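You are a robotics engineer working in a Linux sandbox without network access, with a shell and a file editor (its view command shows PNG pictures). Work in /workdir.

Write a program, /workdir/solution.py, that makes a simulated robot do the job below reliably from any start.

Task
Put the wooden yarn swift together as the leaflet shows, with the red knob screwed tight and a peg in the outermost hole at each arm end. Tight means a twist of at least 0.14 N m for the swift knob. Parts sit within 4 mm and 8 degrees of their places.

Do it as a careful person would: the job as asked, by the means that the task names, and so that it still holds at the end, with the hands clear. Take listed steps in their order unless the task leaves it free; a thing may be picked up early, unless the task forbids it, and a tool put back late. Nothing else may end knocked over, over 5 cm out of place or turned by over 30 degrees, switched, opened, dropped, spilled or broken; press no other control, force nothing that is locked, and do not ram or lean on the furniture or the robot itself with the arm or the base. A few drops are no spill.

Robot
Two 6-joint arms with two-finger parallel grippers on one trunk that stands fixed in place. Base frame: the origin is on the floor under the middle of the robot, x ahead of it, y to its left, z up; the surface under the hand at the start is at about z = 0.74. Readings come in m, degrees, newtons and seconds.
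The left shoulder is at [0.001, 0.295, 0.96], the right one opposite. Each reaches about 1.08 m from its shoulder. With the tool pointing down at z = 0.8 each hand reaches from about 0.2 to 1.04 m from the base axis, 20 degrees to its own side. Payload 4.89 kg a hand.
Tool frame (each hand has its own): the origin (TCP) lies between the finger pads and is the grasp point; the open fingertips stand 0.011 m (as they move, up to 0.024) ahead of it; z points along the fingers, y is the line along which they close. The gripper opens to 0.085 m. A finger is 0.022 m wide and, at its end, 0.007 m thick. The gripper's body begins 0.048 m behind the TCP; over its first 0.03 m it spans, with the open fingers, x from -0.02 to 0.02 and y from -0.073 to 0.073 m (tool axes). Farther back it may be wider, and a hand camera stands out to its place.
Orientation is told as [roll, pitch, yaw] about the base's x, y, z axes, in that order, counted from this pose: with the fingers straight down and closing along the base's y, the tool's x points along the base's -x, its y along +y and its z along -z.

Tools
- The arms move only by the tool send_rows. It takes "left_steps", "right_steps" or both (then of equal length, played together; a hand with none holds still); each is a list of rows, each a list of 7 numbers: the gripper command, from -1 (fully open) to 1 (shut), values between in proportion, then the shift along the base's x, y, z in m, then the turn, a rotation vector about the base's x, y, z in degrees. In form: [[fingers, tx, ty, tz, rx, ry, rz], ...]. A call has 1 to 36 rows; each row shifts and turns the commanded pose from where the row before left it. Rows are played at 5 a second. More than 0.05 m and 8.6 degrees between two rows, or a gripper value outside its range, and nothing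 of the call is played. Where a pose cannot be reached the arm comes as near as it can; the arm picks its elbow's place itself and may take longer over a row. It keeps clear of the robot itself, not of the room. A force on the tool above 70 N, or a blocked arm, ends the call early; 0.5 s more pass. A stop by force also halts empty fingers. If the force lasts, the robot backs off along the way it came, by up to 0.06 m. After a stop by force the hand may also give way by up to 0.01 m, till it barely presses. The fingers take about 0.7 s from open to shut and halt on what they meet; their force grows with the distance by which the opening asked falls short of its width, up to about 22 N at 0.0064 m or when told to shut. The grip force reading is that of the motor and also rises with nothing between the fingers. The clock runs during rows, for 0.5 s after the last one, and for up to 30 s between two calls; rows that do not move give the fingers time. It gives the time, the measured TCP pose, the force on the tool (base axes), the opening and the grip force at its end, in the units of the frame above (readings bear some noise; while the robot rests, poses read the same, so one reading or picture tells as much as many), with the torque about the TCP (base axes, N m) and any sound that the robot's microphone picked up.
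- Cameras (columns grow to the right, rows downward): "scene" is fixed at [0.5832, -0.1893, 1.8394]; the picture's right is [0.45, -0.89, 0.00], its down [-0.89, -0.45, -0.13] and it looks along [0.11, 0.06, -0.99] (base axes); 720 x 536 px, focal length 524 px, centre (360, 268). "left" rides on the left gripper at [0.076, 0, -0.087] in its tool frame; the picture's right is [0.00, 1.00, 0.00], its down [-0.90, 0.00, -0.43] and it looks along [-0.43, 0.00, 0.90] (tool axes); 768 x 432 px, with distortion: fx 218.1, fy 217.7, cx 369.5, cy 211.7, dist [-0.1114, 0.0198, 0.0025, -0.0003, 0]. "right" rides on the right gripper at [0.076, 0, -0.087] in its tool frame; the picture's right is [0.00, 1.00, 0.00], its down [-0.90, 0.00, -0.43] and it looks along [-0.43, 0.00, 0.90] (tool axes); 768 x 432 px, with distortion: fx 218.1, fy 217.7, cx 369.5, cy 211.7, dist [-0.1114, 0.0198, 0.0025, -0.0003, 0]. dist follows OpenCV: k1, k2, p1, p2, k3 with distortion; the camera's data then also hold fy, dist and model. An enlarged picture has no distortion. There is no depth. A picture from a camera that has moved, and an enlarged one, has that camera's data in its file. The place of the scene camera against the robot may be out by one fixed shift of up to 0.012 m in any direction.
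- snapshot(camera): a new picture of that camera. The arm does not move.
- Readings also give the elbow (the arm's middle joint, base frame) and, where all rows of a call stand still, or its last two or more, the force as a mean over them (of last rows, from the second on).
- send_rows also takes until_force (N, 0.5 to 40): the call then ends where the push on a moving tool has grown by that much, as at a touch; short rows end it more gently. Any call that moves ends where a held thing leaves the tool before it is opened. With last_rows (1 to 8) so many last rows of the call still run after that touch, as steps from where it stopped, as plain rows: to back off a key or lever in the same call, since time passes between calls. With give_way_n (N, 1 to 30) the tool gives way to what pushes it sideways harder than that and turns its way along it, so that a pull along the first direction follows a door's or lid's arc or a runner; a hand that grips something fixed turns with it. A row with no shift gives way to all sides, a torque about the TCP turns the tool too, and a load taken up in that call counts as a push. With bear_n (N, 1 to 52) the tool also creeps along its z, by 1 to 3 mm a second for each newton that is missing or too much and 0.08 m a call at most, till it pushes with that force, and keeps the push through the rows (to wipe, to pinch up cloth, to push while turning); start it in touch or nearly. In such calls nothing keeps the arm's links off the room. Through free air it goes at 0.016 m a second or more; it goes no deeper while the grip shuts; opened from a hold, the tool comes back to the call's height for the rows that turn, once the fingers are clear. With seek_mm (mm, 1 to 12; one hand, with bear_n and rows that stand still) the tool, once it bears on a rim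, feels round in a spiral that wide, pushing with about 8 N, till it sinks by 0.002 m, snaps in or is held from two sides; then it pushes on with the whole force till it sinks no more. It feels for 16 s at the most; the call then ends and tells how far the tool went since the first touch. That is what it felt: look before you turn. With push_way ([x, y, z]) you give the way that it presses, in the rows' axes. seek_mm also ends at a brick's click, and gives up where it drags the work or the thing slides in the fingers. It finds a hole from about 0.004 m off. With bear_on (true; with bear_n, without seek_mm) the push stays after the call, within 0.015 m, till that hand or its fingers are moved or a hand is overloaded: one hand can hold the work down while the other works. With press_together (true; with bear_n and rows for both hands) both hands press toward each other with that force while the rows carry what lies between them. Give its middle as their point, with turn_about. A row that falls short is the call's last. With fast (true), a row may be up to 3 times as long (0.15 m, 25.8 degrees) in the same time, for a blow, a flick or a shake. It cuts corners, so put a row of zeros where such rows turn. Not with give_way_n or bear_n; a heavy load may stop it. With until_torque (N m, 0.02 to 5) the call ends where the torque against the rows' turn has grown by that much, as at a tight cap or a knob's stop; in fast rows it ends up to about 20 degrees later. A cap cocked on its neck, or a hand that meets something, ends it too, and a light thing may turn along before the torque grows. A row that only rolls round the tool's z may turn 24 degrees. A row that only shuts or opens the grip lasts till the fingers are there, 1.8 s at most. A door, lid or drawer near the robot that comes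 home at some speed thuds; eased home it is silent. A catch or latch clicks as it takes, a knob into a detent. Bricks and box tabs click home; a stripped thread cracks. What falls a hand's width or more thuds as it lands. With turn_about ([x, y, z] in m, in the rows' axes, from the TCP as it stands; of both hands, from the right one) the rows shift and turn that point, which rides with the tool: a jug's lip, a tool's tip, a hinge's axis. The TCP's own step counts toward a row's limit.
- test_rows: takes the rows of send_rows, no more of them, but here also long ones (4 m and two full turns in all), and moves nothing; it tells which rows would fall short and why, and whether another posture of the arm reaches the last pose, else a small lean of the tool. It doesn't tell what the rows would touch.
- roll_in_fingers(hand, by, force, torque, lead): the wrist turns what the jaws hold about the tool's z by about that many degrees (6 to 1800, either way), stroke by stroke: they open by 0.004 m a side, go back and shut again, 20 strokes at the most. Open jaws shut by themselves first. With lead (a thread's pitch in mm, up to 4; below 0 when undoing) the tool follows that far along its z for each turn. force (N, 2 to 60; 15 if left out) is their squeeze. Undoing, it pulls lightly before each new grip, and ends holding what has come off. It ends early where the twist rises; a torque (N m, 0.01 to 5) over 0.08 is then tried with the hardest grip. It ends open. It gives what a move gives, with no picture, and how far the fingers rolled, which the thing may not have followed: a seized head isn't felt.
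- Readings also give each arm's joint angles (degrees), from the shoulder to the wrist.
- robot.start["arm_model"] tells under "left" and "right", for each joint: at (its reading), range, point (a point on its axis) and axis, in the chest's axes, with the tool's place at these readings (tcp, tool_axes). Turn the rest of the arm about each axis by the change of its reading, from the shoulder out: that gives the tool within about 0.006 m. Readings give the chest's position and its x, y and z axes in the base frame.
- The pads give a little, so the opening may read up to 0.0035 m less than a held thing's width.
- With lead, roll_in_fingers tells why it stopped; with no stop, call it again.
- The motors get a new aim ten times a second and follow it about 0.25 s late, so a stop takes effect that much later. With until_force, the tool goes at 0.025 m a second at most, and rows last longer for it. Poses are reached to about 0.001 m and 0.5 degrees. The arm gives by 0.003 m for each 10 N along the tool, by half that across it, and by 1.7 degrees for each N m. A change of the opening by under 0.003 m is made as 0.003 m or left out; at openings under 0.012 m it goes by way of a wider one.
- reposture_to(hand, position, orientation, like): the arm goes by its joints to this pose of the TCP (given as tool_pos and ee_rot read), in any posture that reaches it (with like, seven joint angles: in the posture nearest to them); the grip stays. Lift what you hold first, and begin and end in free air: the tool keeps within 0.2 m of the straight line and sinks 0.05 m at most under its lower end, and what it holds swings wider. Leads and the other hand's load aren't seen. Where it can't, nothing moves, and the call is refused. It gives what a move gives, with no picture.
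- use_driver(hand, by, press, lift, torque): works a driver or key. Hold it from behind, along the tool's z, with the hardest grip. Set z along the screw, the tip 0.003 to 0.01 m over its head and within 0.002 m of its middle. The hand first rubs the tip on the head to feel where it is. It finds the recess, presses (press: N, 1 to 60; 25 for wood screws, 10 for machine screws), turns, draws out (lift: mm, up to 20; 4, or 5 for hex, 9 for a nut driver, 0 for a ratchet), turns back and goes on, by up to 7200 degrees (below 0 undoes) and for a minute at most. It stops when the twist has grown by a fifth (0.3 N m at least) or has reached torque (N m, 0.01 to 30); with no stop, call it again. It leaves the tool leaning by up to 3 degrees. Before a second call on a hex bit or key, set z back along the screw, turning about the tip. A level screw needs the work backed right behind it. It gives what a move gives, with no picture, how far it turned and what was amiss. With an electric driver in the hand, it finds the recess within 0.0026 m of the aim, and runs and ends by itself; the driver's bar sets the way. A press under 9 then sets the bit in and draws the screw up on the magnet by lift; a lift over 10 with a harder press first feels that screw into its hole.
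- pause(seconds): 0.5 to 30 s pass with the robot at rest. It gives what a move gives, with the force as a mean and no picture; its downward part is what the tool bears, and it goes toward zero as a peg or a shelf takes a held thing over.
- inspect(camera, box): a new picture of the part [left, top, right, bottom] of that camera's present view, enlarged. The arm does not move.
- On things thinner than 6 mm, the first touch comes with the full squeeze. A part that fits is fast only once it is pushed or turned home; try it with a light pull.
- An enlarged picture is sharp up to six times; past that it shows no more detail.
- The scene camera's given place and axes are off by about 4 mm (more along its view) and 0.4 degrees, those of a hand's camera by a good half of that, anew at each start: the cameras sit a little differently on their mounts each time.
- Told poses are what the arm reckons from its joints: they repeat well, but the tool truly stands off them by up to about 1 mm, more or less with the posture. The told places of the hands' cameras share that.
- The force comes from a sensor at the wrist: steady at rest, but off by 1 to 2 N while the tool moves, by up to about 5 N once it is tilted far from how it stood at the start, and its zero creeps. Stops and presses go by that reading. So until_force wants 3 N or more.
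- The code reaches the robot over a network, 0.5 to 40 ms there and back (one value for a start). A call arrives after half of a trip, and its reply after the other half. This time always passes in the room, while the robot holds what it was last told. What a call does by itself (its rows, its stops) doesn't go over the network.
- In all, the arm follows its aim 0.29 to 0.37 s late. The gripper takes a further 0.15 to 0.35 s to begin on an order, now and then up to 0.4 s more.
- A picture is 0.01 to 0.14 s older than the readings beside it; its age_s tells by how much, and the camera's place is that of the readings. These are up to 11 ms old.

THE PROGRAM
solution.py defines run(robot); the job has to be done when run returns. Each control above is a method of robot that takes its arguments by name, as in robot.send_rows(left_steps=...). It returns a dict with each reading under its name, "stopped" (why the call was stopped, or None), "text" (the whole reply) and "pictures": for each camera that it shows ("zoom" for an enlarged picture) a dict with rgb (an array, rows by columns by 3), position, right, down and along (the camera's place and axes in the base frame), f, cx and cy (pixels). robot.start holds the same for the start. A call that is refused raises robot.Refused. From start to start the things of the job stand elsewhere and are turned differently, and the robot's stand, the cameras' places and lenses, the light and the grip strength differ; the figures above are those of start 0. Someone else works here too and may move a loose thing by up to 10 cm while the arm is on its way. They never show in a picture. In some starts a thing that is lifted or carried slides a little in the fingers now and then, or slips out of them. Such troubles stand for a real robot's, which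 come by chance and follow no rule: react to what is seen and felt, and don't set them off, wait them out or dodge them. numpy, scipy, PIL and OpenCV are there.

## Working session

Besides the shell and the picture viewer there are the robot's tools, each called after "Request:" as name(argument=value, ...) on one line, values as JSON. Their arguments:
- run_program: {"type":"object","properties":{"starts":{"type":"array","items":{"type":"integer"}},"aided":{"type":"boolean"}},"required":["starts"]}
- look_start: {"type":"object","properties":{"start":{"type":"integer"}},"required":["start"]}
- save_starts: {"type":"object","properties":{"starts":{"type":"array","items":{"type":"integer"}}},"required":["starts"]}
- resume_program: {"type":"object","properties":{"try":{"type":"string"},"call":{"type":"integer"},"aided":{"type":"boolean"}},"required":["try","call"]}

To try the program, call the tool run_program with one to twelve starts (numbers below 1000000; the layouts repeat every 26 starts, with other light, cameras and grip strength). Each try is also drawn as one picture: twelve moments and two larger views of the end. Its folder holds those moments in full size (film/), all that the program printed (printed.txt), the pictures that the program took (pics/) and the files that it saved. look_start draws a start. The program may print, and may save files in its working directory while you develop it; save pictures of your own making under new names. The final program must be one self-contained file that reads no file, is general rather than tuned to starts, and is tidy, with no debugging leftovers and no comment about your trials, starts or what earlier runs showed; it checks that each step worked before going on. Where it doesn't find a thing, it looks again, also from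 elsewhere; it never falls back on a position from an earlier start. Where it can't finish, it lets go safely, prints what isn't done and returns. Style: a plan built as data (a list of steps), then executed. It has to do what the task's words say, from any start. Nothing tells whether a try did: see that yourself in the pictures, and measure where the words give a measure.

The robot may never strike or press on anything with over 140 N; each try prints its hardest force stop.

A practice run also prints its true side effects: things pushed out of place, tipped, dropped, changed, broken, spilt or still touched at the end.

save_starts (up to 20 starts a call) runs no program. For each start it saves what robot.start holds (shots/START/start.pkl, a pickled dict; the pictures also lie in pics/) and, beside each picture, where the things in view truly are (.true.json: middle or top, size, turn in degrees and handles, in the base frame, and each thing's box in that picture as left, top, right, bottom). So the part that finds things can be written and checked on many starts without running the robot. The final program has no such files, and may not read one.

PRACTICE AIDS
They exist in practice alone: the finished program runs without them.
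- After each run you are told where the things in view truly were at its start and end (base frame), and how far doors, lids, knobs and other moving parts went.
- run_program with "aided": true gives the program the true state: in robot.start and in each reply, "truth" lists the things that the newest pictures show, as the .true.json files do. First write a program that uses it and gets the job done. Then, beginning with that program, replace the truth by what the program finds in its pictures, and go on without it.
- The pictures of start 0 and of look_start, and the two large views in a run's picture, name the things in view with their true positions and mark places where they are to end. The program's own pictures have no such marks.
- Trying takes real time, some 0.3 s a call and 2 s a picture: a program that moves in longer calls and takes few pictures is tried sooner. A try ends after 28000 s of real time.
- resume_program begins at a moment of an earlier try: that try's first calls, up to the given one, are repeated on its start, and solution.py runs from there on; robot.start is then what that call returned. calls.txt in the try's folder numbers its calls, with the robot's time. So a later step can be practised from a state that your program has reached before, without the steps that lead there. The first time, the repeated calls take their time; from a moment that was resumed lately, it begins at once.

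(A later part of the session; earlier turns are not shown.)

```bash
cd /workdir; cat src/h_steps.py
```

```text
# ---------------------------------------------------------------- picking up and putting down

class Handler(Looker):
    """Moves loose things about on the table."""

    def __init__(self, robot):
        super().__init__(robot)
        self.site = None

    def stance_at(self, hand, thing, goal, hold):
        poses = twins(thing.shape, raised(goal, 5 * MM if thing.shape is WASHER else 0))
        lift = max(HOVER, TABLE + PIN.height + 15 * MM - goal[2, 3])
        return best_stance(self.bench, hand, thing, poses, inverse(hold), thing.shape.size[1], lift)

    def choose_grip(self, things, goal, loose):
        """The hand, thing and grip with which picking up and, if there is a goal, putting there go most easily."""
        best, shape = (np.inf,), things[0].shape
        for grip in sorted(grips_of(shape, loose), key=lambda grip: grip.cost):
            for hand, thing in itertools.product(self.hands, things):
                if grip.cost >= best[0]:
                    break
                start = best_stance(self.bench, hand, thing, twins(shape, thing.pose), grip.tool, grip.width)
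                cost = grip.cost + start.cost
                if cost < best[0] and goal is not None:
                    cost += self.stance_at(hand, thing, goal, inverse(grip.tool)).cost
                best = min(best, (cost, hand, thing, grip, start), key=lambda entry: entry[0])
        return best[1:]

    def approach(self, hand, thing, grip, stance, lift=HOVER):
        """Look at a thing from above it and line the fingers up. Returns the pose that they have to sink to."""
        twin = inverse(thing.pose) @ stance.pose
        hand.opening = max(stance.opening, thing.shape.size[1] + 30 * MM)
        self.travel(hand, raised(stance.pose @ grip.tool, lift))
        if not self.look_at(hand, thing):
            thing.racked = False
            raise Trouble(f"the {thing.name} is not where it was")
        thing.pose = level(*thing.pose[:2, 3], stance.pose[2, 3], yaw_of(thing.pose)) @ twin
        hand.opening = stance.opening
        hand.settle(raised(thing.pose @ grip.tool, lift - 10 * MM), play=0.6 * MM)
        return thing.pose @ grip.tool

    def take(self, hand, thing, grip, stance):
        """Grip a thing and lift it clear."""
        if hand.sink(self.approach(hand, thing, grip, stance)[2, 3], 3.5 * MM, 5):
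            raise Trouble(f"the fingers met something beside the {thing.name}")
        hand.set_opening(0.0)
        if abs(hand.width - grip.width) > 3 * MM:
            hand.set_opening(stance.opening)
            raise Trouble(f"the fingers did not close on the {thing.name} as they should")
        hand.held, thing.taken_from, thing.racked = thing, thing.pose, False
        hand.hold = inverse(raised(grip.tool, (hand.pose - thing.pose @ grip.tool)[2, 3]))
        hand.move(raised(hand.aim, (30 if thing.shape is PEG else 15) * MM), pace=8 * MM)

    def let_go(self, hand, opening):
        """Open the fingers and rise clear of what they held."""
        thing, hand.held = hand.held, None
        thing.pose = hand.pose @ hand.hold
        hand.set_opening(opening)
        hand.move(raised(hand.aim, HOVER), pace=10 * MM)

    def put_down(self, hand, spot):
        thing = hand.held
        stance = self.stance_at(hand, thing, spot, hand.hold)
        if stance.pose is None:
            raise Trouble(f"the {thing.name} cannot be put down there")
        self.travel(hand, raised(stance.pose, 35 * MM) @ inverse(hand.hold))
        self.measure_hold(hand)
        tool = stance.pose @ inverse(hand.hold)
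        hand.move(raised(tool, 35 * MM))
        hand.sink(tool[2, 3] + 8 * MM, 4 * MM) or hand.sink(tool[2, 3] - 4 * MM, 1.5 * MM)
        if (hand.pose - tool)[2, 3] > 8 * MM:
            raise Trouble(f"something is in the way of the {thing.name}")
        self.let_go(hand, stance.opening)
        thing.pose = stance.pose
        if not self.look_at(hand, thing):
            raise Trouble(f"the {thing.name} does not lie as it should")

    def lay(self, thing, spots):
        """Move a thing to the first of some spots on the table that can be managed."""
        if not thing.shape.round and self.is_far(thing):
            self.slide_near(thing)
        for spot in spots:
            way = self.choose_grip([thing], spot, loose=True)
            if way:
                self.take(*way)
                return self.put_down(way[0], spot)
        raise Trouble(f"there is no way to move the {thing.name}")

    def lay_aside(self, thing):
        self.lay(thing, free_spots(self.bench, self.hands, thing, outline_at(self.site, thing)))

    def choose_slide(self, thing):
        """A shift that brings a far thing near, what is in its way, and the hand and press that can do it."""
        ways = [(hand, press, best_stance(self.bench, hand, thing, twins(thing.shape, thing.pose), press.tool,
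                                          press.width, 25 * MM))
                for hand, press in itertools.product(self.hands, presses_on(thing.shape))]
        ways = sorted((way for way in ways if way[2].pose is not None), key=lambda way: way[1].cost + way[2].cost)
        for (shift, blockers), (hand, press, stance) in itertools.product(slides_of(self.bench, self.hands, thing), ways):
            path = [shifted(stance.pose, shift * share) @ press.tool for share in np.linspace(1, 0, 12)]
            if all(np.isfinite(hand.strain(pose)) and self.bench.room(pose, press.width, thing, *blockers) > 6 * MM
                   for pose in path):
                return shift, blockers, hand, press, stance._replace(opening=press.width)
        raise Trouble(f"the {thing.name} lies out of reach")

    def is_far(self, thing):
        """Whether a thing lies too far off to be gripped well."""
        if min(overreach(hand, thing.pose[:3, 3], 0.9) for hand in self.hands) < 0:
            return False
        way = self.choose_grip([thing], None, loose=True)
        return not way or way[2].cost + way[3].cost > 3

    def slide_near(self, thing):
        """Slide a bar nearer with the fingertips on top of it."""
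        shift, blockers, hand, press, stance = self.choose_slide(thing)
        lane = [(thing.shape, shifted(thing.pose, shift * share)) for share in np.linspace(0, 1, 8)]
        for blocker in blockers:
            self.lay(blocker, free_spots(self.bench, self.hands, blocker, lane))
        height = self.approach(hand, thing, press, stance, 25 * MM)[2, 3]
        if not hand.sink(height - 6 * MM, 1.5 * MM) or hand.pose[2, 3] > height + 6 * MM:
            raise Trouble(f"the fingertips missed the {thing.name}")
        hand.press([hand.aim] * 8, 9)
        hand.press(hand.between(hand.aim, shifted(hand.aim, shift), 7 * MM), 9)
        thing.pose, hand.opening = shifted(thing.pose, shift), WIDEST
        hand.move(raised(hand.aim, HOVER), pace=10 * MM)
        if not self.look_at(hand, thing, 20 * MM):
            raise Trouble(f"the {thing.name} did not slide along")


# ---------------------------------------------------------------- building

TIGHT = 0.14
TRIES = 5


class Worker(Handler):
    """Puts the parts on the swift."""

    def place_of(self, seat):
        """Where a part belongs, by what has been put together so far."""
        carrier = self.bench.one(seat.on).pose
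        return level(*apply(carrier, (seat.out, 0, 0))[:2], TABLE + seat.height, yaw_of(carrier) + seat.yaw)

    def take_for(self, seat):
        """Pick up a part for a seat. One that cannot be gripped suitably is first brought to a better spot."""
        things = [thing for thing in self.bench.things if thing.shape is seat.shape and not thing.seated]
        way = self.choose_grip(things, self.place_of(seat), loose=False)
        if not way:
            self.lay_aside(things[0])
            way = self.choose_grip(things, self.place_of(seat), loose=False)
        if not way:
            raise Trouble(f"the {things[0].name} cannot be gripped where it lies")
        self.take(*way)
        return way[0]

    def look_past_load(self, hand, tool, target):
        """Go near a tool pose, to where the camera sees a target point past the held thing."""
        marks = target + np.vstack([ring(9 * MM)[0][::4] * 9 * MM, UP * -8 * MM])
        ahead = along(bearing(-tool[:3, 0]))
        for forward, sideways in ((0, 0), (45, 0), (0, 45), (0, -45), (45, 45), (45, -45), (25, 0), (-30, 55), (-30, -55)):
            pose = shifted(tool, (ahead * forward + np.cross(UP, ahead) * sideways) * MM)
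            eye = (pose @ hand.camera)[:3, 3]
            hidden = gripper_shape(hand.width).hides(pose, marks, eye) | hand.held.shape.hides(pose @ hand.hold, marks, eye)
            if not hidden.any() and np.isfinite(hand.strain(pose)) and self.room_on_way(hand, [pose]) > 8 * MM:
                return self.travel(hand, pose)
        self.travel(hand, tool)

    def sight_hole(self, hand, seat):
        """Fit the end of an arm, which may sag or rise, to a close-up. Returns the picture and the place of the hole."""
        arm, mouth = self.bench.one(seat.on), raised(self.place_of(seat), seat.entry)
        view = hand.close_up(middle_of(WASHER, mouth, 30 * MM))
        end, best = arm.pose @ level(seat.out, 0, 0), Fit(None, 0.0, {})
        for tilt in (0, 1.2, -1.2, 2.4, -2.4):
            guess = nudge(arm.pose, (0, 0, 0, 0, tilt, 0)) @ level(seat.out, 0, 0)
            fit = locate([view], group(end, [(arm.shape, arm.pose)]), guess, 14 * MM, 4, 2 if tilt else 0.5,
                         self.bench.near(mouth, arm))
            best = max(best, fit, key=lambda fit: fit.score)
            if best.score > 0.85:
                break
        if best.score < 0.4:
            raise Trouble("the end of the arm is not where it was")
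        self.bench.shift(self.bench.rotor(), end, level(*best.pose[:2, 3], end[2, 3], yaw_of(best.pose)))
        return view, best.pose[:3, 3] + UP * (TABLE + seat.height - end[2, 3])

    def sight_pin(self, hand, seat):
        """Fit the swift and then its pin to a close-up. Returns the picture and the place of the pin."""
        foot = self.bench.one(PIN_FOOT)
        top = max(thing.pose[2, 3] + thing.shape.height for thing in self.bench.swift())
        view = hand.close_up(np.vstack([middle_of(SPACER, level(*foot.pose[:2, 3], top - SPACER.height), 20 * MM),
                                        apply(foot.pose, PIN.hull()[-8:] * (4, 4, 1))]))
        if not self.fit_swift([view], 8 * MM, 3):
            raise Trouble("the swift is not where it was")
        fit = refine([view], PIN, foot.pose, (1, 1, 0.3, 0, 0, 0), 1.2 * MM, self.bench.near(foot.pose, foot))
        return view, (*(fit.pose if fit.score > 0.4 else foot.pose)[:2, 3], TABLE + seat.height)

    def sight_seat(self, hand, seat):
        """A close-up of a seat, and where exactly a part has to sit by that picture."""
        view, place = (self.sight_hole if seat.out else self.sight_pin)(hand, seat)
        return view, level(*place, yaw_of(self.place_of(seat)))

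    def line_up(self, hand, seat):
        """Bring the held part just over its seat. Returns the tool's pose with the part seated, and the stance."""
        thing, goal = hand.held, self.place_of(seat)
        stance = self.stance_at(hand, thing, goal, hand.hold)
        if stance.pose is None:
            raise Trouble(f"the {thing.name} sits badly in the fingers")
        yaw, clear = yaw_of(stance.pose), seat.entry + seat.notch + (22 if thing.shape is PEG else 14) * MM
        mouth = goal[:3, 3] + UP * (seat.entry + seat.notch)
        self.look_past_load(hand, raised(level(*goal[:3, 3], yaw), clear) @ inverse(hand.hold), mouth)
        self.measure_hold(hand)
        _, seen = self.sight_seat(hand, seat)
        yaw += 0 if thing.shape.round else wrap(yaw_of(seen) - yaw, 180)
        tool = level(*seen[:3, 3], yaw) @ inverse(hand.hold)
        hand.move(raised(tool, clear), pace=10 * MM)
        hand.settle(raised(tool, seat.entry + 4 * MM), apply(hand.hold, UP * seat.notch))
        return tool, stance

    def lower(self, hand, tool, seat):
        """Feel the held part down toward its seat, going on after a mere catch. Returns how far above it it rests."""
        for height, pace in ((seat.entry - 5 * MM, 1.2 * MM), (seat.notch + 4 * MM, 3 * MM), (-3 * MM, 1.2 * MM)):
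            while (before := (hand.pose - tool)[2, 3]) > height and hand.sink(tool[2, 3] + height, pace):
                left = (hand.pose - tool)[2, 3]
                if not 2 * MM < left < min(before - MM, seat.entry - 3 * MM):
                    return left
        return (hand.pose - tool)[2, 3]

    def fit_on(self, hand, seat):
        """Lower the held part into its seat, feeling for the hole if need be. Returns as line_up does."""
        for _ in range(3):
            tool, stance = self.line_up(hand, seat)
            left = self.lower(hand, tool, seat)
            for _ in range(2):
                if 5.5 * MM < left < seat.entry + 4 * MM:
                    hand.press([hand.aim] * 3, 5, seek_mm=4)
                    left = self.lower(hand, tool, seat)
            if left < 5.5 * MM:
                return tool, stance
            hand.move(raised(hand.aim, seat.entry + 14 * MM - left), pace=6 * MM)
        raise Trouble(f"the {hand.held.name} does not go into its place")

    def confirm(self, hand, thing, seat):
        """Check with a close-up that a part sits in its seat, all the way down."""
        thing.pose, thing.seated = raised(thing.pose, TABLE + seat.height - thing.pose[2, 3]), False
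        view, place = self.sight_seat(hand, seat)
        place = place @ level(0, 0, 0, 180 * (abs(wrap(yaw_of(thing.pose) - yaw_of(place))) > 90))
        spread = (0.4, 0.4, 5, 3, 3, 0) if thing.shape is PEG else (0.5, 0.5, 5, 0, 0, 0 if thing.shape.round else 3)
        sag = TABLE + seat.height - place[2, 3]
        others = [(shape, raised(pose, -sag)) for shape, pose in self.bench.near(place, thing)]
        fit = max((refine([view], thing.shape, raised(place, lift), spread, 3 * MM, others, place)
                   for lift in (0, 5 * MM, 10 * MM)), key=lambda fit: fit.score)
        if fit.score < 0.45 or (fit.pose - place)[2, 3] > 2.8 * MM:
            raise Trouble(f"the {thing.name} is not in its place")
        thing.pose, thing.seated = level(*place[:2, 3], TABLE + seat.height, yaw_of(fit.pose)), True

    def twist_in(self, hand, seat):
        """Work a peg into its tight hole by twisting it to and fro: a push hard enough by itself would tip the swift.

        The arm sags under the push, so the peg is leant outward to suit. Returns whether it went all the way in.
        """
        peg = hand.aim @ hand.hold
        outward = along(bearing((peg - self.bench.one(PIN_FOOT).pose)[:3, 3]))
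        leant = pose_of(peg[:3, 3], turn(np.cross(UP, outward) * 3) @ peg[:3, :3]) @ inverse(hand.hold)
        hand.press(hand.between(hand.aim, leant, MM, 0.5), 6)
        for _ in range(8):
            before = hand.pose[2, 3]
            strokes = [hand.aim @ hand.hold @ level(0, 0, 0, yaw) @ inverse(hand.hold)
                       for yaw in (5, 10, 15, 10, 5, 0, -5, -10, -15, -10, -5, 0) * 3]
            hand.press([pose if hand.posture(pose)[0] < 0.996 and self.bench.room(pose, hand.width, hand.held) > 3 * MM
                        else hand.aim for pose in strokes], 6)
            if before - hand.pose[2, 3] < 0.5 * MM:
                break
        return (hand.pose @ hand.hold)[2, 3] < TABLE + seat.height - 4 * MM

    def free_hands(self):
        """Draw the hands out of the work and put what they hold back where it came from."""
        for hand in self.hands:
            if hand.held:
                hand.move(raised(hand.aim, max(0.0, TABLE + PIN.height + 15 * MM - (hand.aim @ hand.hold)[2, 3])), pace=6 * MM)
                self.put_down(hand, hand.held.taken_from)
            else:
                hand.set_opening(max(hand.opening, hand.width + 10 * MM))

    def recover(self):
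        """After some trouble: free the hands, see where everything is now and clear the site again."""
        self.free_hands()
        self.survey()
        for thing in self.bench.things:
            if self.bench.swift() and not thing.seated and not thing.racked and thing.shape not in (RACK, LEAFLET):
                gap = min(footprint_gap(*bar, apply(thing.pose, thing.shape.hull())).min() for bar in outline_at(self.site, thing))
                if gap < 10 * MM:
                    self.lay_aside(thing)

    def carry_out(self, action, details):
        """Do one step of the plan; after trouble, recover and try again."""
        for attempt in range(TRIES):
            try:
                if attempt:
                    self.recover()
                return action(self, *details)
            except (Trouble, self.robot.Refused) as trouble:
                print(f"Trouble: {trouble}")
        raise Stuck("one step kept going wrong")

    def stand_down(self):
        self.free_hands()
        for hand in self.hands:
            self.park(hand)

    # ------------------------------------------------------------ the kinds of step

    def gather(self):
        """Bring the bars that lie too far off within reach."""
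        for bar in map(self.bench.one, YAWS):
            if self.is_far(bar):
                self.slide_near(bar)

    def make_room(self):
        """Choose where to build, move aside what lies there, and fetch small parts from where they would be cut off."""
        for site, blockers in choose_site(self.bench, self.hands):
            if all(free_spots(self.bench, self.hands, thing, outline_at(site, thing)) for thing in blockers):
                self.site = site
                for thing in sorted(blockers, key=lambda thing: thing.shape.round):
                    self.lay_aside(thing)
                for thing in filter(self.is_far, map(self.bench.one, (SPACER, KNOB))):
                    self.lay_aside(thing)
                return
        raise Stuck("there is no room to build the swift")

    def set_foot(self):
        foot = self.bench.one(PIN_FOOT)
        if apart(foot.pose, self.site) > 5 * MM or abs(wrap(yaw_of(foot.pose) - yaw_of(self.site), 180)) > 3:
            self.lay(foot, [self.site])
        foot.seated = True

    def put_on(self, seat):
        hand = self.take_for(seat)
        thing = hand.held
        _, stance = self.fit_on(hand, seat)
        self.let_go(hand, stance.opening)
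        self.confirm(hand, thing, seat)

    def start_knob(self, seat):
        """Set the knob on the pin and give it half a turn under a light push, so that its thread takes."""
        hand = self.take_for(seat)
        knob = hand.held
        tool, stance = self.line_up(hand, seat)
        hand.sink(tool[2, 3], 1.2 * MM)
        if (hand.pose - tool)[2, 3] > seat.entry - 2.5 * MM:
            hand.press([hand.aim] * 3, 4, seek_mm=4)
        if not 4 * MM < (hand.pose - tool)[2, 3] < seat.entry - 2.5 * MM:
            raise Trouble("the knob does not go on the pin")
        angle = min(180, hand.posture(hand.aim)[2] + 160)
        hand.press(hand.swing((hand.pose @ hand.hold)[:3, 3], angle, 8), 3)
        self.let_go(hand, stance.opening)
        knob.seated = True

    def wrench(self, hand):
        """Grip the knob hard and turn it on by small steps. Returns the greatest twist that was felt."""
        slack, twists = hand.twist, []
        hand.set_opening(0.0)
        while len(twists) < 8 and sum(twist > TIGHT * 1.3 for twist in twists) < 2:
            hand.press([hand.aim] * 2 + hand.swing(hand.aim[:3, 3], 4, 1), 2.5)
            twists.append(hand.twist - slack)
        hand.set_opening(50 * MM)
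        return sorted(twists)[-2]

    def tighten(self, seat):
        """Run the knob down its thread, twist it tight and check that it has come all the way down."""
        knob = self.bench.one(KNOB)
        hand, _, grip, stance = self.choose_grip([knob], None, loose=False)
        tool = self.approach(hand, knob, grip, stance)
        hand.sink(tool[2, 3], 3.5 * MM, 5)
        for _ in range(6):
            resists = hand.roll(1080)
            hand.move(raised(tool, (hand.pose - tool)[2, 3]))
            if resists and self.wrench(hand) > TIGHT * 1.1:
                hand.move(raised(tool, HOVER), pace=10 * MM)
                return self.confirm(hand, knob, seat)
        raise Trouble("the knob does not get tight")

    def put_peg(self, seats):
        """Fill a hole: the one across from a lone peg, which balances the arms, or else the farthest."""
        pegs = [thing.pose for thing in self.bench.swift() if thing.shape is PEG]
        free = [seat for seat in seats if all(apart(self.place_of(seat), peg) > 0.05 for peg in pegs)]
        seat = max(free, key=lambda seat: self.place_of(seat)[0, 3] - sum(other.on is seat.on for other in free))
        hand = self.take_for(seat)
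        peg = hand.held
        for _ in range(3):
            tool, stance = self.line_up(hand, seat)
            hand.sink(tool[2, 3] - 5 * MM, 1.2 * MM, 3)
            if self.twist_in(hand, seat):
                hand.move(tool, pace=3 * MM)
                self.let_go(hand, stance.opening)
                return self.confirm(hand, peg, seat)
            hand.move(raised(tool, seat.entry + 14 * MM), pace=4 * MM)
        raise Trouble("the peg does not go into its hole")
```

```bash
cd /workdir; cat src/i_plan.py scratch/hook.py scratch/ed.py scratch/l.sh scratch/m.py scratch/dev.py
```

```text
# ---------------------------------------------------------------- the plan

# A part's seat: the part that carries it, how far out on that, how it is turned against it, the height of its
# underside over the table, how far it travels from entering to sitting, and how deep its notch has to mesh.
Seat = namedtuple("Seat", "shape on out yaw height entry notch")


def on_pin(shape, height, on=PIN_FOOT, yaw=0, notch=0):
    return Seat(shape, on, 0.0, yaw, height * MM, PIN.height - (height + notch) * MM, notch * MM)


OUTER_HOLES = [Seat(PEG, arm, out * MM, 0, 51 * MM, 16 * MM, 0.0) for arm in (LOWER_ARM, UPPER_ARM) for out in (190, -190)]

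PLAN = [
    ("find the parts", Worker.survey),
    ("check the cameras", Worker.check_cameras),
    ("gather the parts", Worker.gather),
    ("make room", Worker.make_room),
    ("set out the foot with the pin", Worker.set_foot),
    ("lay the cross foot over it", Worker.put_on, on_pin(CROSS_FOOT, 0, yaw=90, notch=12)),
    ("put on the spacer", Worker.put_on, on_pin(SPACER, 24)),
    ("put on the first washer", Worker.put_on, on_pin(WASHER, 46)),
    ("put on the lower arm", Worker.put_on, on_pin(LOWER_ARM, 49, yaw=45)),
    ("lay the upper arm over it", Worker.put_on, on_pin(UPPER_ARM, 49, on=LOWER_ARM, yaw=90, notch=9)),
    ("put on the second washer", Worker.put_on, on_pin(WASHER, 67)),
    ("set the knob on the pin", Worker.start_knob, on_pin(KNOB, 70.5)),
    ("screw the knob tight", Worker.tighten, on_pin(KNOB, 70.5)),
    *((f"put in the {nth} peg", Worker.put_peg, OUTER_HOLES) for nth in ("first", "second", "third", "fourth")),
]


def run(robot):
    worker = Worker(robot)
    for index, (_, action, *details) in enumerate(PLAN):
        try:
            worker.carry_out(action, details)
        except Stuck as reason:
            print(f"Giving up: {reason}. Not done: " + "; ".join(name for name, *_ in PLAN[index:]))
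            break
    else:
        print("The swift is together.")
    worker.stand_down()


# ======== DEV HOOK ========
import pickle, time, os, sys
np.set_printoptions(precision=1, suppress=True, linewidth=200)
_LOG = open('log.txt', 'w')
def log(*a, out=False):
    print(*a, file=_LOG, flush=True)
    if out: print(*a)
def _ps(p): return f"{p[:3,3]*1000} yaw {yaw_of(p):.1f} sl {min(slant(p),180-slant(p)):.1f}"
_NAMES = {v: k for k, v in list(globals().items()) if isinstance(v, Shape)}
_SEEN = set()
class _Proxy:
    def __init__(s, r): s.r = r; s.n = 0; s.pics = 0; s.start = r.start; s.Refused = r.Refused; s.t = 0
    def __getattr__(s, name):
        f = getattr(s.r, name)
        def call(**k):
            s.n += 1; rep = f(**k); s.t = rep.get('t', s.t)
            for p in rep.get('pictures', {}).values(): p['no'] = s.n
            h = k.get('hand') or k.get('camera') or ('left' if 'left_steps' in k else 'right')
            if name in ('inspect', 'snapshot'): log(f'#{s.n} {name} {h} {k.get("box","")}')
            elif h + '_tool_pos' in rep:
                rows = k.get(h + '_steps', []); o = {a: b for a, b in k.items() if not a.endswith('_steps')}
                log(f'#{s.n} t{s.t} {name[:4]} {h[0]} {len(rows)}r d{np.sum(rows,0)[1:4]*1000 if rows else ""} {o or ""} -> {np.array(rep[h+"_tool_pos"])*1000} {rep[h+"_ee_rot"]} w{rep[h+"_width"]*1000:.1f} F{rep[h+"_force"]} T{rep[h+"_torque"]} {rep["stopped"] or ""} {rep.get("sound","")} e{rep[h+"_joint angles"][3]}')
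                txt = ' | '.join(l for l in rep['text'].split('\n') if l.strip() and 'joints allow' not in l and not l.startswith(('left_', 'right_', 'chest', 't:')))
                if txt not in _SEEN and not rep['stopped'] or name != 'send_rows' or any(k in txt.lower() for k in ('sound', 'heard', 'short', 'reach')): log('   TEXT', txt)
                _SEEN.add(txt)
            return rep
        return call
_vi = View.__init__
def _vinit(self, picture, *a, **k):
    _vi(self, picture, *a, **k); self.no = picture.get('no', 0)
    self.meta = {k: v for k, v in picture.items() if k != 'rgb'}; self.meta['sum'] = int(np.asarray(picture['rgb']).astype(np.int64).sum())
_gs = gripper_shape
def gripper_shape(w):
    s = _gs(w); s.w = w; return s
def _enc(sh): return _NAMES.get(sh) or (('grip', sh.w) if hasattr(sh, 'w') else [(_enc(m.shape), m.pose) for m in sh.pieces])
_REC = open('fits.pkl', 'wb')
View.__init__ = _vinit
_count = [0]
def _draw(view, shape, pose, others, name):
    im = view.rgb.astype(np.uint8).copy()
    e, px, n = view.edges(shape, pose, others)
    for p, q, k in zip(px, n, e.kinds):
        cv2.line(im, tuple(((p + q * 1.5) * 16).astype(int)), tuple(((p + q * 5) * 16).astype(int)), [(255,255,0),(0,255,0),(0,255,255),(255,0,255),(0,128,255)][k], 1, cv2.LINE_AA, 4)
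    cv2.imwrite(name, im[..., ::-1], [cv2.IMWRITE_JPEG_QUALITY, 85])
_refine = refine
def refine(views, shape, guess, spread, play=2 * MM, others=(), prior=None):
    fit = _refine(views, shape, guess, spread, play, others, prior)
    nm = _NAMES.get(shape, 'GROUP'); _count[0] += 1
    fr = sys._getframe(1); loc = fr.f_locals if fr.f_code.co_name == 'locate' else None
    pickle.dump(dict(n=_count[0], caller=(fr.f_back if loc else fr).f_code.co_name, views=[(v.meta, v.pose, [(_enc(a), b) for a, b in v.blockers]) for v in views], shape=_enc(shape), guess=guess, spread=spread, play=play,
        others=[(_enc(a), b) for a, b in others], prior=prior, fit=tuple(fit), locate={k: loc[k] for k in ('guess', 'reach', 'turn_reach', 'height')} if loc else None), _REC); _REC.flush()
    log(f'   fit{_count[0]} {nm} #{views[0].no} {_ps(fit.pose)} d{(fit.pose-guess)[:3,3]*1000} score {fit.score:.2f} ' + ' '.join(f'{k}:{v:.2f}' for k, v in sorted(fit.marks.items())))
    if views[0].distortion is None and shape is not LEAFLET: _draw(views[0], shape, fit.pose, others, f'f{_count[0]:03d}_{nm}.jpg')
    return fit
_cal = calibrate
def calibrate(views, shape, guess, others):
    m, fits = _cal(views, shape, guess, others)
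    log('   CALIB', m[:3,3]*1000, np.round(turn_between(np.eye(3), m[:3,:3]), 2).tolist(), 'bar', _ps(fits[0].pose), [round(f.score, 2) for f in fits])
    return m, fits
def _wrap(cls, name, show):
    f = getattr(cls, name)
    def g(self, *a, **k):
        t = time.time(); r = f(self, *a, **k); show(self, a, r, time.time() - t); return r
    setattr(cls, name, g)
_wrap(Handler, 'choose_grip', lambda s, a, r, t: log(f'   GRIP {t:.1f}s', (r[0].name, r[1].name, 'cost', round(r[2].cost, 1), round(r[3].cost, 1), 'open', round(r[3].opening*1000), _ps(r[3].pose @ r[2].tool)) if r else None))
_wrap(Worker, 'lower', lambda s, a, r, t: log(f'   LOWER left {r*1000:.1f} of {a[2].entry*1000:.0f}', _NAMES[a[2].shape], out=False))
_wrap(Looker, 'measure_hold', lambda s, a, r, t: log('   HOLD', r, a[0].hold[:3,3]*1000, turn_between(DOWN, a[0].hold[:3,:3])))
def _save(w, name):
    r = w.robot; views = w.bench.map.views if w.bench.map else []
    st = dict(top=w.bench.map.top if w.bench.map else None, site=w.site, call=r.n,
              things=[{k: v for k, v in t.__dict__.items() if k != 'shape'} for t in w.bench.things],
              hands=[dict(aim=h.aim, opening=h.opening, mount=h.mount, offset=h.offset, camera=h.camera, hold=h.hold, held=w.bench.things.index(h.held) if h.held else None) for h in w.hands])
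    pickle.dump(st, open(name, 'wb'))
def _load(robot, run_dir, k):
    st = pickle.load(open(f'{run_dir}/state{k}.pkl', 'rb')); s0 = pickle.load(open(f'{run_dir}/start.pkl', 'rb'))
    now = robot.start; robot.start = s0; w = Worker(robot); robot.n = st['call']
    pickle.dump(s0, open('start.pkl', 'wb'))
    w.site = st['site']
    w.bench.map = TableMap.__new__(TableMap); w.bench.map.top = st['top']; w.bench.map.views = []
    for t, d in zip(w.bench.things, st['things']): t.__dict__.update(d)
    for h, d in zip(w.hands, st['hands']):
        h.__dict__.update(d); h.held = None if d['held'] is None else w.bench.things[d['held']]; h.pose = h.aim; h.width = h.opening
        if h.name + '_tool_pos' in now: h.read(now)
    return w
_print = print
def print(*a, **k):
    if a and isinstance(a[0], str) and a[0].startswith('Trouble') and 'file' not in k: _print(*a, file=_LOG, flush=True)
    _print(*a, **k)
_rec = Worker.recover
def _recover(self):
    _save(self, f'staterec{self.robot.n}.pkl'); log(f'== RECOVER call {self.robot.n} t {self.robot.t}', out=True); _rec(self)
Worker.recover = _recover
_wrap(Worker, 'twist_in', lambda s, a, r, t: log(f'   TWIST {r} left {((a[0].pose @ a[0].hold)[2,3]-0.791)*1000:.1f}', out=not r))
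_wrap(Worker, 'wrench', lambda s, a, r, t: log(f'   WRENCH {r:.2f}', out=True))
_wrap(Looker, 'verify', lambda s, a, r, t: log(f'   VERIFY {a[0].name} {r.score:.2f}'))
RESUME = None
def run(robot):
    import traceback
    robot = _Proxy(robot); t0 = time.time()
    if RESUME: w = _load(robot, *RESUME)
    else:
        pickle.dump(dict(robot.start), open('start.pkl', 'wb')); w = Worker(robot)
    try:
        for k, (name, action, *details) in enumerate(PLAN):
            if RESUME and k < RESUME[1]: continue
            _save(w, f'state{k}.pkl'); log(f'== {k} {name} (call {robot.n}, t {robot.t}, real {time.time()-t0:.0f})')
            w.carry_out(action, details)
        _save(w, f'state{len(PLAN)}.pkl'); log(f'== end {len(PLAN)} (call {robot.n}, t {robot.t}, real {time.time()-t0:.0f})', out=True)
        if 'extra' in globals(): extra(w)
        else: w.stand_down()
    except Exception:
        log(traceback.format_exc()); log(f'FAILED in step {k} call {robot.n}:', traceback.format_exc().strip().split('\n')[-1], out=True)
def sub(f,*pairs):
    s=open('/workdir/src/'+f).read()
    for a,b in pairs:
        assert a in s,(f,a)
        s=s.replace(a,b)
    open('/workdir/src/'+f,'w').write(s)
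def cut(f,start,end,new):
    s=open('/workdir/src/'+f).read()
    a=s.index(start); b=s.index(end,a+1) if end else len(s)
    open('/workdir/src/'+f,'w').write(s[:a]+new+s[b:])
#!/bin/bash
# l.sh run from to : log lines between call numbers
awk -v a=$2 -v b=$3 '/^#/{n=substr($1,2)+0} n>=a&&n<=b' /workdir/runs/$1/log.txt | grep -v "^#.*inspect" | sed "s/stopped in row/STOP/; s/(\(left\|right\) hand): the force on the tool changed by as much as was asked.*//; s/{'until_force': \([0-9.]*\)}/uf\1/; s/np.float64//; s/  */ /g; s/ send / /; s/\[ /[/g" | cut -c1-${4:-190}
import sys,glob,cv2,numpy as np
# m.py run cols size fitnumbers...
run,cols,size=sys.argv[1],int(sys.argv[2]),int(sys.argv[3]); ims=[]
for a in sys.argv[4:]:
    f=(glob.glob(f'/workdir/runs/{run}/f{int(a):03d}_*.jpg') if a.isdigit() else glob.glob(f'/workdir/runs/{run}/{a}'))[0]
    im=cv2.imread(f); k=size/max(im.shape[:2]); im=cv2.resize(im,None,fx=k,fy=k,interpolation=cv2.INTER_AREA)
    cv2.putText(im,f.split('/')[-1][:-4],(4,16),0,0.55,(255,255,0),1,cv2.LINE_AA); ims.append(im)
h=max(i.shape[0] for i in ims); w=max(i.shape[1] for i in ims)
W=np.zeros((h*((len(ims)+cols-1)//cols),w*cols,3),np.uint8)
for k,i in enumerate(ims): W[k//cols*h:k//cols*h+i.shape[0],k%cols*w:k%cols*w+i.shape[1]]=i
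cv2.imwrite('/workdir/scratch/a.png',W)
import sys,glob,json,time,pickle
import numpy as np
from PIL import Image
for f in sorted(glob.glob('/workdir/src/*.py')): exec(compile(open(f).read(),f,'exec'))
np.set_printoptions(precision=2,suppress=True,linewidth=170)
def pic(path):
    d=json.load(open(path.replace('.png','.json')))
    for k in ('position','right','down','along','dist'):
        if k in d: d[k]=np.array(d[k],float)
    d['rgb']=np.array(Image.open(path).convert('RGB')); return d
def draw(view,items,others=(),scale=1):
    im=cv2.resize(view.rgb.astype(np.uint8),None,fx=scale,fy=scale,interpolation=cv2.INTER_CUBIC)
    col=[(255,255,0),(0,255,0),(0,255,255),(255,0,255),(0,128,255)]
    for sh,pose in items:
        e,px,n=view.edges(sh,pose,others)
        for p,q,k in zip(px,n,e.kinds):
            p=(p+0.5)*scale-0.5
            cv2.line(im,tuple((p*16).astype(int)),tuple(((p+q*3)*16).astype(int)),col[k],1,cv2.LINE_AA,4)
    return im
def sheet(ims,cols,out):
    h=max(i.shape[0] for i in ims); w=max(i.shape[1] for i in ims)
    W=np.zeros((h*((len(ims)+cols-1)//cols),w*cols,3),np.uint8)
    for k,i in enumerate(ims): W[k//cols*h:k//cols*h+i.shape[0],k%cols*w:k%cols*w+i.shape[1]]=i
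    Image.fromarray(W).save(out)
def show(f): return f"{f.pose[:3,3]*1000} yaw {yaw_of(f.pose):.2f} slant {slant(f.pose):.2f} score {f.score:.2f} "+' '.join(f'{k}:{v:.2f}' for k,v in sorted(f.marks.items()))
def dec(e):
    if isinstance(e,str): return globals()[e]
    if isinstance(e,tuple): return gripper_shape(e[1])
    return group(np.eye(4),[(dec(a),b) for a,b in e])
_idx={}
def rgb_of(run,total):
    if run not in _idx:
        _idx[run]={int(np.array(Image.open(f).convert('RGB')).astype(np.int64).sum()):f for f in glob.glob(f'/workdir/runs/{run}/pics/*.png')}
    return np.array(Image.open(_idx[run][total]).convert('RGB'))
def records(run):
    f=open(f'/workdir/runs/{run}/fits.pkl','rb')
    while True:
        try: r=pickle.load(f)
        except EOFError: return
        r['run']=run; yield r
def load(r):
    vs=[]
    for meta,pose,bl in r['views']:
        v=View({**meta,'rgb':rgb_of(r['run'],meta['sum'])}); v.pose=pose; v.blockers=[(dec(a),b) for a,b in bl]; vs.append(v)
    return vs,dec(r['shape']),[(dec(a),b) for a,b in r['others']]
def replay(r):
    vs,sh,ot=load(r); L=r['locate']
    return (locate(vs,sh,L['guess'],L['reach'],L['turn_reach'],L['height'],ot) if L else refine(vs,sh,r['guess'],r['spread'],r['play'],ot,r['prior'])),vs,sh,ot
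```

```bash
cd /workdir; cat src/c_vision.py src/d_map.py
```

```text
# ---------------------------------------------------------------- pictures

class View:
    """One picture, with the camera's true pose and the things that may block its sight."""

    def __init__(self, picture, mount=np.eye(4), blockers=()):
        axes = np.stack([picture["right"], picture["down"], picture["along"]], 1)
        self.told = pose_of(picture["position"], Rotation.from_matrix(axes).as_matrix())
        self.pose, self.blockers = self.told @ mount, list(blockers)
        self.focal = np.array([picture["f"], picture.get("fy", picture["f"])])
        self.centre = np.array([picture["cx"], picture["cy"]])
        self.distortion = picture.get("dist")
        self.rgb = np.asarray(picture["rgb"], np.float32)
        self.size = np.array(self.rgb.shape[1::-1])
        self.smoothed = {}

    @property
    def eye(self):
        return self.pose[:3, 3]

    def project(self, points, camera=None):
        seen = apply(inverse(self.pose if camera is None else camera), points)
        depth = np.maximum(seen[..., 2], 1e-3)
        x, y = seen[..., 0] / depth, seen[..., 1] / depth
        if self.distortion is not None:
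            k1, k2, p1, p2, k3 = self.distortion
            r2 = x * x + y * y
            gain = 1 + r2 * (k1 + r2 * (k2 + r2 * k3))
            x, y = (x * gain + 2 * p1 * x * y + p2 * (r2 + 2 * x * x),
                    y * gain + p1 * (r2 + 2 * y * y) + 2 * p2 * x * y)
        return np.stack([x, y], -1) * self.focal + self.centre

    def pixel_size(self, point):
        return max(apply(inverse(self.pose), point)[2], 0.03) / self.focal[0]

    def shows(self, points, others=()):
        pixels = self.project(points)
        shown = np.all((pixels > 3) & (pixels < self.size - 4), -1)
        for shape, pose in [*self.blockers, *others]:
            shown &= ~shape.hides(pose, points, self.eye)
        return shown

    def sample(self, pixels, blur):
        """The colours at the pixels, smoothed over about so many pixels."""
        blur = round(2 * max(blur, 0.5)) / 2
        if blur not in self.smoothed:
            self.smoothed[blur] = cv2.GaussianBlur(self.rgb, (0, 0), blur)
        flat = pixels.reshape(-1, 2).astype(np.float32)
        padded = np.pad(flat, ((0, 1024 - len(flat) % 1024), (0, 0))).reshape(-1, 1024, 2)
        colours = cv2.remap(self.smoothed[blur], padded, None, cv2.INTER_LINEAR, borderMode=cv2.BORDER_REPLICATE)
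        return colours.reshape(-1, 3)[:len(flat)].reshape(*pixels.shape[:-1], 3)

    def edges(self, shape, pose, others=()):
        """The edges of a thing that this picture shows, with their pixels and outward normals."""
        edges = shape.outline(pose, self.eye)
        edges = choose(edges, self.shows(apply(pose, edges.points), others))
        behind = apply(pose, edges.points + edges.outward * MM)
        behind += unit(behind - self.eye) * 0.25
        for other, place in others:
            backed = other.hides(place, behind, self.eye) & (edges.kinds != HOLE)
            edges = edges._replace(kinds=np.where(backed, ANY, edges.kinds))
        pixels = self.project(apply(pose, edges.points))
        ahead, outside = (self.project(apply(pose, edges.points + way * 0.1 * MM)) - pixels
                          for way in (edges.tangents, edges.outward))
        normals = unit(ahead[:, ::-1] * [1, -1])
        return edges, pixels, normals * np.where(np.sum(normals * outside, 1) < 0, -1, 1)[:, None]


def hues(rgb):
    """Log brightness, log red/green and log green/blue; light and shade hardly change the last two."""
    logs = np.log(rgb + 8)
    return np.stack([logs.mean(-1), logs[..., 0] - logs[..., 1], logs[..., 1] - logs[..., 2]], -1)


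def contrast(inner, outer, kinds):
    """How well the colours on the two sides of edges suit their kinds, from 0 to 1."""
    step = hues(outer) - hues(inner)
    strength = np.where(kinds == ANY, np.linalg.norm(step * [1, 2, 2], axis=-1) * 0.8,
                        np.maximum(np.sum(step * CHANGE[kinds], -1), 0))
    return strength / (strength + 0.3)


def group_weights(edges):
    """Weights that keep long edges from outvoting small features."""
    _, index, counts = np.unique(edges.groups, return_inverse=True, return_counts=True)
    weights = counts[index] ** -0.5
    return weights / weights.sum()


def search(views, shape, pose, reach, turn_reach=0.0, others=()):
    """The best match among poses shifted in the thing's own x and y and turned about its z."""
    sights = []
    for view in views:
        edges, _, normals = view.edges(shape, pose, others)
        if len(normals) >= 12:
            pick = np.linspace(0, len(normals) - 1, min(len(normals), 240)).astype(int)
            sights.append((view, choose(edges, pick), normals[pick], view.pixel_size(pose[:3, 3])))
    if not sights:
        return pose
    reach = np.broadcast_to(reach, 2)
    step = max(min(pixel for *_, pixel in sights), np.sqrt(reach.prod()) / 12)
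    radius = max(np.linalg.norm(edges.points[:, :2], axis=1).max() for _, edges, *_ in sights)
    turns = np.linspace(-turn_reach, turn_reach, 2 * int(np.ceil(np.radians(turn_reach) * radius / step / 1.5)) + 1)
    xs, ys = (np.linspace(-r, r, 2 * int(np.ceil(r / step)) + 1) for r in reach)
    shifts = np.array([(x, y, 0) for x in xs for y in ys])
    scores = np.zeros((len(turns), len(shifts)))
    for (view, edges, normals, pixel), (row, yaw) in itertools.product(sights, enumerate(turns)):
        width = max(1.2, step / pixel)
        pixels = view.project(apply(pose, edges.points @ turn(UP * yaw).T + shifts[:, None]))
        scores[row] += contrast(view.sample(pixels - width * normals, 0.6 * width),
                                view.sample(pixels + width * normals, 0.6 * width), edges.kinds) @ group_weights(edges)
    row, column = np.unravel_index(scores.argmax(), scores.shape)
    return pose @ level(*shifts[column], turns[row])


Matches = namedtuple("Matches", "edges normals pixels offsets strengths")


def match(view, shape, pose, window, others=(), sharp=False):
    """For each edge point, the picture's edge within so many pixels along its normal."""
    edges, pixels, normals = view.edges(shape, pose, others)
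    offsets = np.linspace(-window, window, 21)
    width = max(1.2, window / 4)
    tangents = normals[:, None, ::-1] * [1, -1]
    line = pixels[:, None] + offsets[:, None] * normals[:, None]
    inner, outer = (np.mean([view.sample(line + side * width * normals[:, None] + t * tangents, 0.6 * width)
                             for t in (-1.5, 0, 1.5)], 0) for side in (-1, 1))
    kinds = edges.kinds[:, None]
    suited = contrast(inner, outer, kinds * 0 + ANY if sharp else kinds)
    response = suited / (1 - suited)
    if sharp:
        step = outer - inner
        response = np.where(kinds == HOLE, step @ (1.07, -0.93, 0.07), np.linalg.norm(step, axis=-1))
    best = np.argmax(response * np.exp(-0.3 * (offsets / window) ** 2), 1)
    rows, inside = np.arange(len(best)), np.clip(best, 1, len(offsets) - 2)
    before, peak, after = (response[rows, inside + k] for k in (-1, 0, 1))
    vertex = np.clip(0.5 * (before - after) / np.minimum(before - 2 * peak + after, -1e-6), -1, 1)
    found = offsets[inside] + vertex * (offsets[1] - offsets[0])
    return Matches(edges, normals, pixels + found[:, None] * normals, found, suited[rows, best] * (best == inside))


def misfit(view, matches, pose, camera=None):
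    """The distances in pixels between a thing's edges and their matches."""
    return np.sum((view.project(apply(pose, matches.edges.points), camera) - matches.pixels) * matches.normals, 1)


def solve(gaps, values, all_matches, window):
    """Robust Gauss-Newton: shrink gaps(values), with a unit prior that draws the values to zero."""
    trust = np.concatenate([40 * m.strengths ** 2 * group_weights(m.edges) for m in all_matches])
    for softness in np.geomspace(window, window / 3, 5):
        now = gaps(values)
        slopes = np.stack([(gaps(values + step) - now) / 1e-3 for step in np.eye(len(values)) * 1e-3], 1)
        weighted = slopes.T * trust / (1 + (now / softness) ** 2) ** 2
        values = values - np.linalg.solve(weighted @ slopes + np.eye(len(values)), weighted @ now + values)
    return values


def windows(view, pose, play):
    """Ever narrower search windows in pixels, from the play of a first guess down."""
    widest = max(4.0, play / view.pixel_size(pose[:3, 3]))
    return list(zip(np.geomspace(widest, 3.0, 4), [False] * 4)) + [(3.0, True), (2.5, True)]


Fit = namedtuple("Fit", "pose score marks")


def marks_of(views, shape, pose, others=()):
    """The share of edge points that the pictures confirm, in all and for each group of edges."""
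    hits, groups = [], []
    for view in views:
        slack = max(1.2, 0.35 * MM / view.pixel_size(pose[:3, 3]))
        both = [match(view, shape, pose, 2.5 * slack, others, sharp) for sharp in (False, True)]
        hits.append(np.max([(np.abs(m.offsets) < slack) * ramp(m.strengths, 0.1, 0.28) for m in both], 0))
        groups.append(both[0].edges.groups)
    hits, groups = np.concatenate(hits), np.concatenate(groups)
    marks = {str(name): hits[groups == name].mean() for name in set(groups) if np.sum(groups == name) >= 8}
    return Fit(pose, float(np.mean(list(marks.values()))) if marks else 0.0, marks)


def refine(views, shape, guess, spread, play=2 * MM, others=(), prior=None):
    """Fit a pose to the pictures. It may leave the prior by about the spread (shifts in mm, turns)."""
    prior = guess if prior is None else prior
    scale = np.array(spread, float) * [MM, MM, MM, 1, 1, 1]
    free = scale > 0
    offset = inverse(prior) @ guess
    start = np.concatenate([offset[:3, 3], turn_between(np.eye(3), offset[:3, :3])])
    values = start[free] / scale[free]

    def placed(numbers):
        step = np.zeros(6)
        step[free] = numbers * scale[free]
        return nudge(prior, step)

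    for stage in zip(*(windows(view, guess, play) for view in views)):
        found = [(view, match(view, shape, placed(values), window, others, sharp))
                 for view, (window, sharp) in zip(views, stage)]
        found = [(view, matches) for view, matches in found if len(matches.pixels) >= 8]
        if not found:
            return Fit(guess, 0.0, {})
        values = solve(lambda v: np.concatenate([misfit(view, matches, placed(v)) for view, matches in found]),
                       values, [matches for _, matches in found], max(window for window, _ in stage))
    return marks_of(views, shape, placed(values), others)


def locate(views, shape, guess, reach, turn_reach=0.0, height=0.5, others=()):
    """Find a thing that stands level near a guess; its height may be off by so many millimetres."""
    rough = search(views, shape, guess, reach, turn_reach, others)
    return refine(views, shape, rough, (6, 6, height, 0, 0, turn_reach), max(2 * MM, np.max(reach) / 6), others)


def calibrate(views, shape, guess, others):
    """The error of a camera's mount, and the pose of a level bar that its pictures show."""
    scale = np.array([3 * MM] * 3 + [0.3] * 3 + [10 * MM, 10 * MM, 3 * MM, 2.0])

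    def poses(numbers):
        step = numbers * scale
        return nudge(np.eye(4), step[:6]), guess @ level(*step[6:])

    def gaps(numbers):
        mount, pose = poses(numbers)
        return np.concatenate([misfit(view, matches, pose, view.told @ mount) for view, matches in zip(views, found)])

    alone = [max((locate([view], shape, raised(guess, lift), 10 * MM, 2, 3, others) for lift in (0, 5 * MM, -5 * MM)),
                 key=lambda fit: fit.score) for view in views]
    found = [match(view, shape, fit.pose, 3.0, others, True) for view, fit in zip(views, alone)]
    found = [matches._replace(strengths=matches.strengths * fit.score ** 2) for matches, fit in zip(found, alone)]
    values = np.zeros(10)
    for window in (60, 20, 6):
        values = solve(gaps, values, found, window)
    for window in (4.0, 3.0, 2.5):
        mount, pose = poses(values)
        for view in views:
            view.pose = view.told @ mount
        found = [match(view, shape, pose, window, others, True) for view in views]
        values = solve(gaps, values, found, window)
    return poses(values)[0], [marks_of([view], shape, pose, others) for view in views]


# ---------------------------------------------------------------- the table from above

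class TableMap:
    """The table as wide pictures show it, redrawn from above, in colours relative to its top."""

    CELL = 2.5 * MM
    CORNER, CELLS = np.array([0.42, -0.92]), (360, 600)

    def __init__(self, views):
        self.views = views
        self.grid = np.moveaxis(np.indices(self.CELLS), 0, -1) * self.CELL + self.CORNER
        self.light, self.red, self.yellow = np.moveaxis(self.colours(TABLE + 15 * MM), -1, 0)
        self.top = self.find_top()

    def colours(self, height):
        """The hues at a height; each cell takes them from the nearest camera that sees it."""
        points = np.dstack([self.grid, np.full(self.CELLS, height)]).reshape(-1, 3)
        merged, nearest = np.full((len(points), 3), [-3.0, 0, 0]), np.full(len(points), np.inf)
        for view in self.views:
            distance = np.where(view.shows(points), np.linalg.norm(points - view.eye, axis=1), np.inf)
            colours = hues(view.sample(view.project(points), 0.8))
            near = colours[distance < 1.25 * distance.min()]
            white = np.median(near[near[:, 0] > np.median(near[:, 0]) - 0.2], 0)
            merged[distance < nearest] = (colours - white)[distance < nearest]
            nearest = np.minimum(nearest, distance)
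        return merged.reshape(*self.CELLS, 3).astype(np.float32)

    def find_top(self):
        """The table's front, right and left edge, as the x of the first and the y of the others."""
        light, red, yellow = np.moveaxis(self.colours(TABLE), -1, 0)
        plain = (light > -0.6) & (np.abs(red) < 0.17) & (np.abs(yellow) < 0.22)
        front = np.argmax(plain.mean(1) > 0.5 * plain.mean(1).max())
        across = np.flatnonzero(plain[front:front + 100].mean(0) > 0.5)
        return self.grid[front, 0, 0], self.grid[0, across[0], 1], self.grid[0, across[-1], 1]

    def inside(self, points):
        """How far points lie inside the table's edges."""
        front, right, left = self.top
        return np.min([points[..., 0] - front, points[..., 1] - right, left - points[..., 1]], 0)

    def mask(self, shape):
        """How much each cell looks like the stuff that a thing is made of."""
        light, red, yellow = self.light, self.red, self.yellow
        if shape is KNOB:
            return ramp(red, 0.6, 0.9) * ramp(red - yellow, 0.4, 0.7)
        if shape is SPACER:
            return ramp(light, -0.6, -1.0) * ramp(red, 0.05, 0.18) * ramp(red, 0.7, 0.5) * ramp(yellow, 0.45, 0.3)
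        if shape is WASHER:
            return ramp(yellow, 0.55, 0.85) * ramp(yellow - red, 0.2, 0.45)
        if shape is PEG:
            return ramp(light, -0.55, -0.3) * ramp(yellow, 0.12, 0.25) * ramp(red, 0.5, 0.35)
        if shape is RACK:
            return ramp(yellow, 0.25, 0.4) * ramp(yellow - red, -0.05, 0.1)
        return ramp(red, 0.3, 0.45) * ramp(red, 1.1, 0.9) * ramp(yellow - red, 0.1, 0.0) * ramp(light, -2.0, -1.7)

    def patches(self, shape, count, size=None, taken=()):
        """Level poses where a patch of a thing's colour and size stands out, the best first."""
        mask, cells = self.mask(shape), np.dstack([self.grid, np.full(self.CELLS, TABLE + 10 * MM)])
        mask = mask * (self.inside(self.grid) > -5 * MM)
        for other, pose in taken:
            mask = mask * (other.distance(pose, cells) > 4 * MM)
        length, width = (int(side / self.CELL) // 2 * 2 + 1 for side in (shape.size[:2] if size is None else size))
        rim = 5 if min(length, width) > 20 else 4
        inside, ends, sides = np.zeros((3, length + 2 * rim + 4, width + 2 * rim + 8), np.float32)
        inside[rim + 3:-rim - 3, rim + 5:-rim - 5] = 1
        ends[:rim, rim + 4:-rim - 4] = ends[-rim:, rim + 4:-rim - 4] = 1
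        sides[rim:-rim, :rim] = sides[rim:-rim, -rim:] = 1
        template = inside / inside.sum() - 0.3 * ends / ends.sum() - 0.6 * sides / sides.sum()
        span = int(np.hypot(*template.shape)) // 2 * 2 + 1
        best, yaws = np.full(self.CELLS, -1.0), np.zeros(self.CELLS)
        for yaw in [0] if length == width else range(0, 180, 3):
            spin = cv2.getRotationMatrix2D(tuple((np.array(template.shape[::-1]) - 1) / 2), yaw, 1)
            spin[:, 2] += (span - np.array(template.shape[::-1])) / 2
            score = cv2.filter2D(mask.astype(np.float32), -1, cv2.warpAffine(template, spin, (span, span)))
            yaws[score > best], best = yaw, np.maximum(best, score)
        found = []
        while len(found) < count and best.max() > 0.3:
            cell = np.unravel_index(best.argmax(), best.shape)
            pose = level(*self.grid[cell], TABLE, yaws[cell])
            found.append(pose)
            local = np.abs((self.grid - pose[:2, 3]) @ pose[:2, :2])
            best[np.all(local < np.array([length * 0.6, width * 0.9]) * self.CELL, -1)] = -1
        return found

    def views_of(self, pose):
        """The pictures taken from near enough a place to show it well."""
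        distances = np.array([np.linalg.norm(view.eye - pose[:3, 3]) for view in self.views])
        return [view for view, distance in zip(self.views, distances) if distance < 1.12 * distances.min()]

    def find_leaflet(self, scene):
        """The leaflet stands somewhere at the back and faces the robot."""
        fits = []
        for x, y in itertools.product((1.04, 0.96, 1.12, 1.2), (-0.16, -0.32, 0.0)):
            rough = search([scene, *self.views], LEAFLET, level(x, y, TABLE), (0.04, 0.08), 12)
            near, far = (locate(views, LEAFLET, rough, 20 * MM, 2, height=3) for views in (self.views, [scene]))
            fits.append(Fit(near.pose if apart(near.pose, far.pose) < 0.03 else far.pose,
                            (near.score + far.score) / 2, {}))
            if fits[-1].score > 0.75:
                break
        return max(fits, key=lambda fit: fit.score)
```

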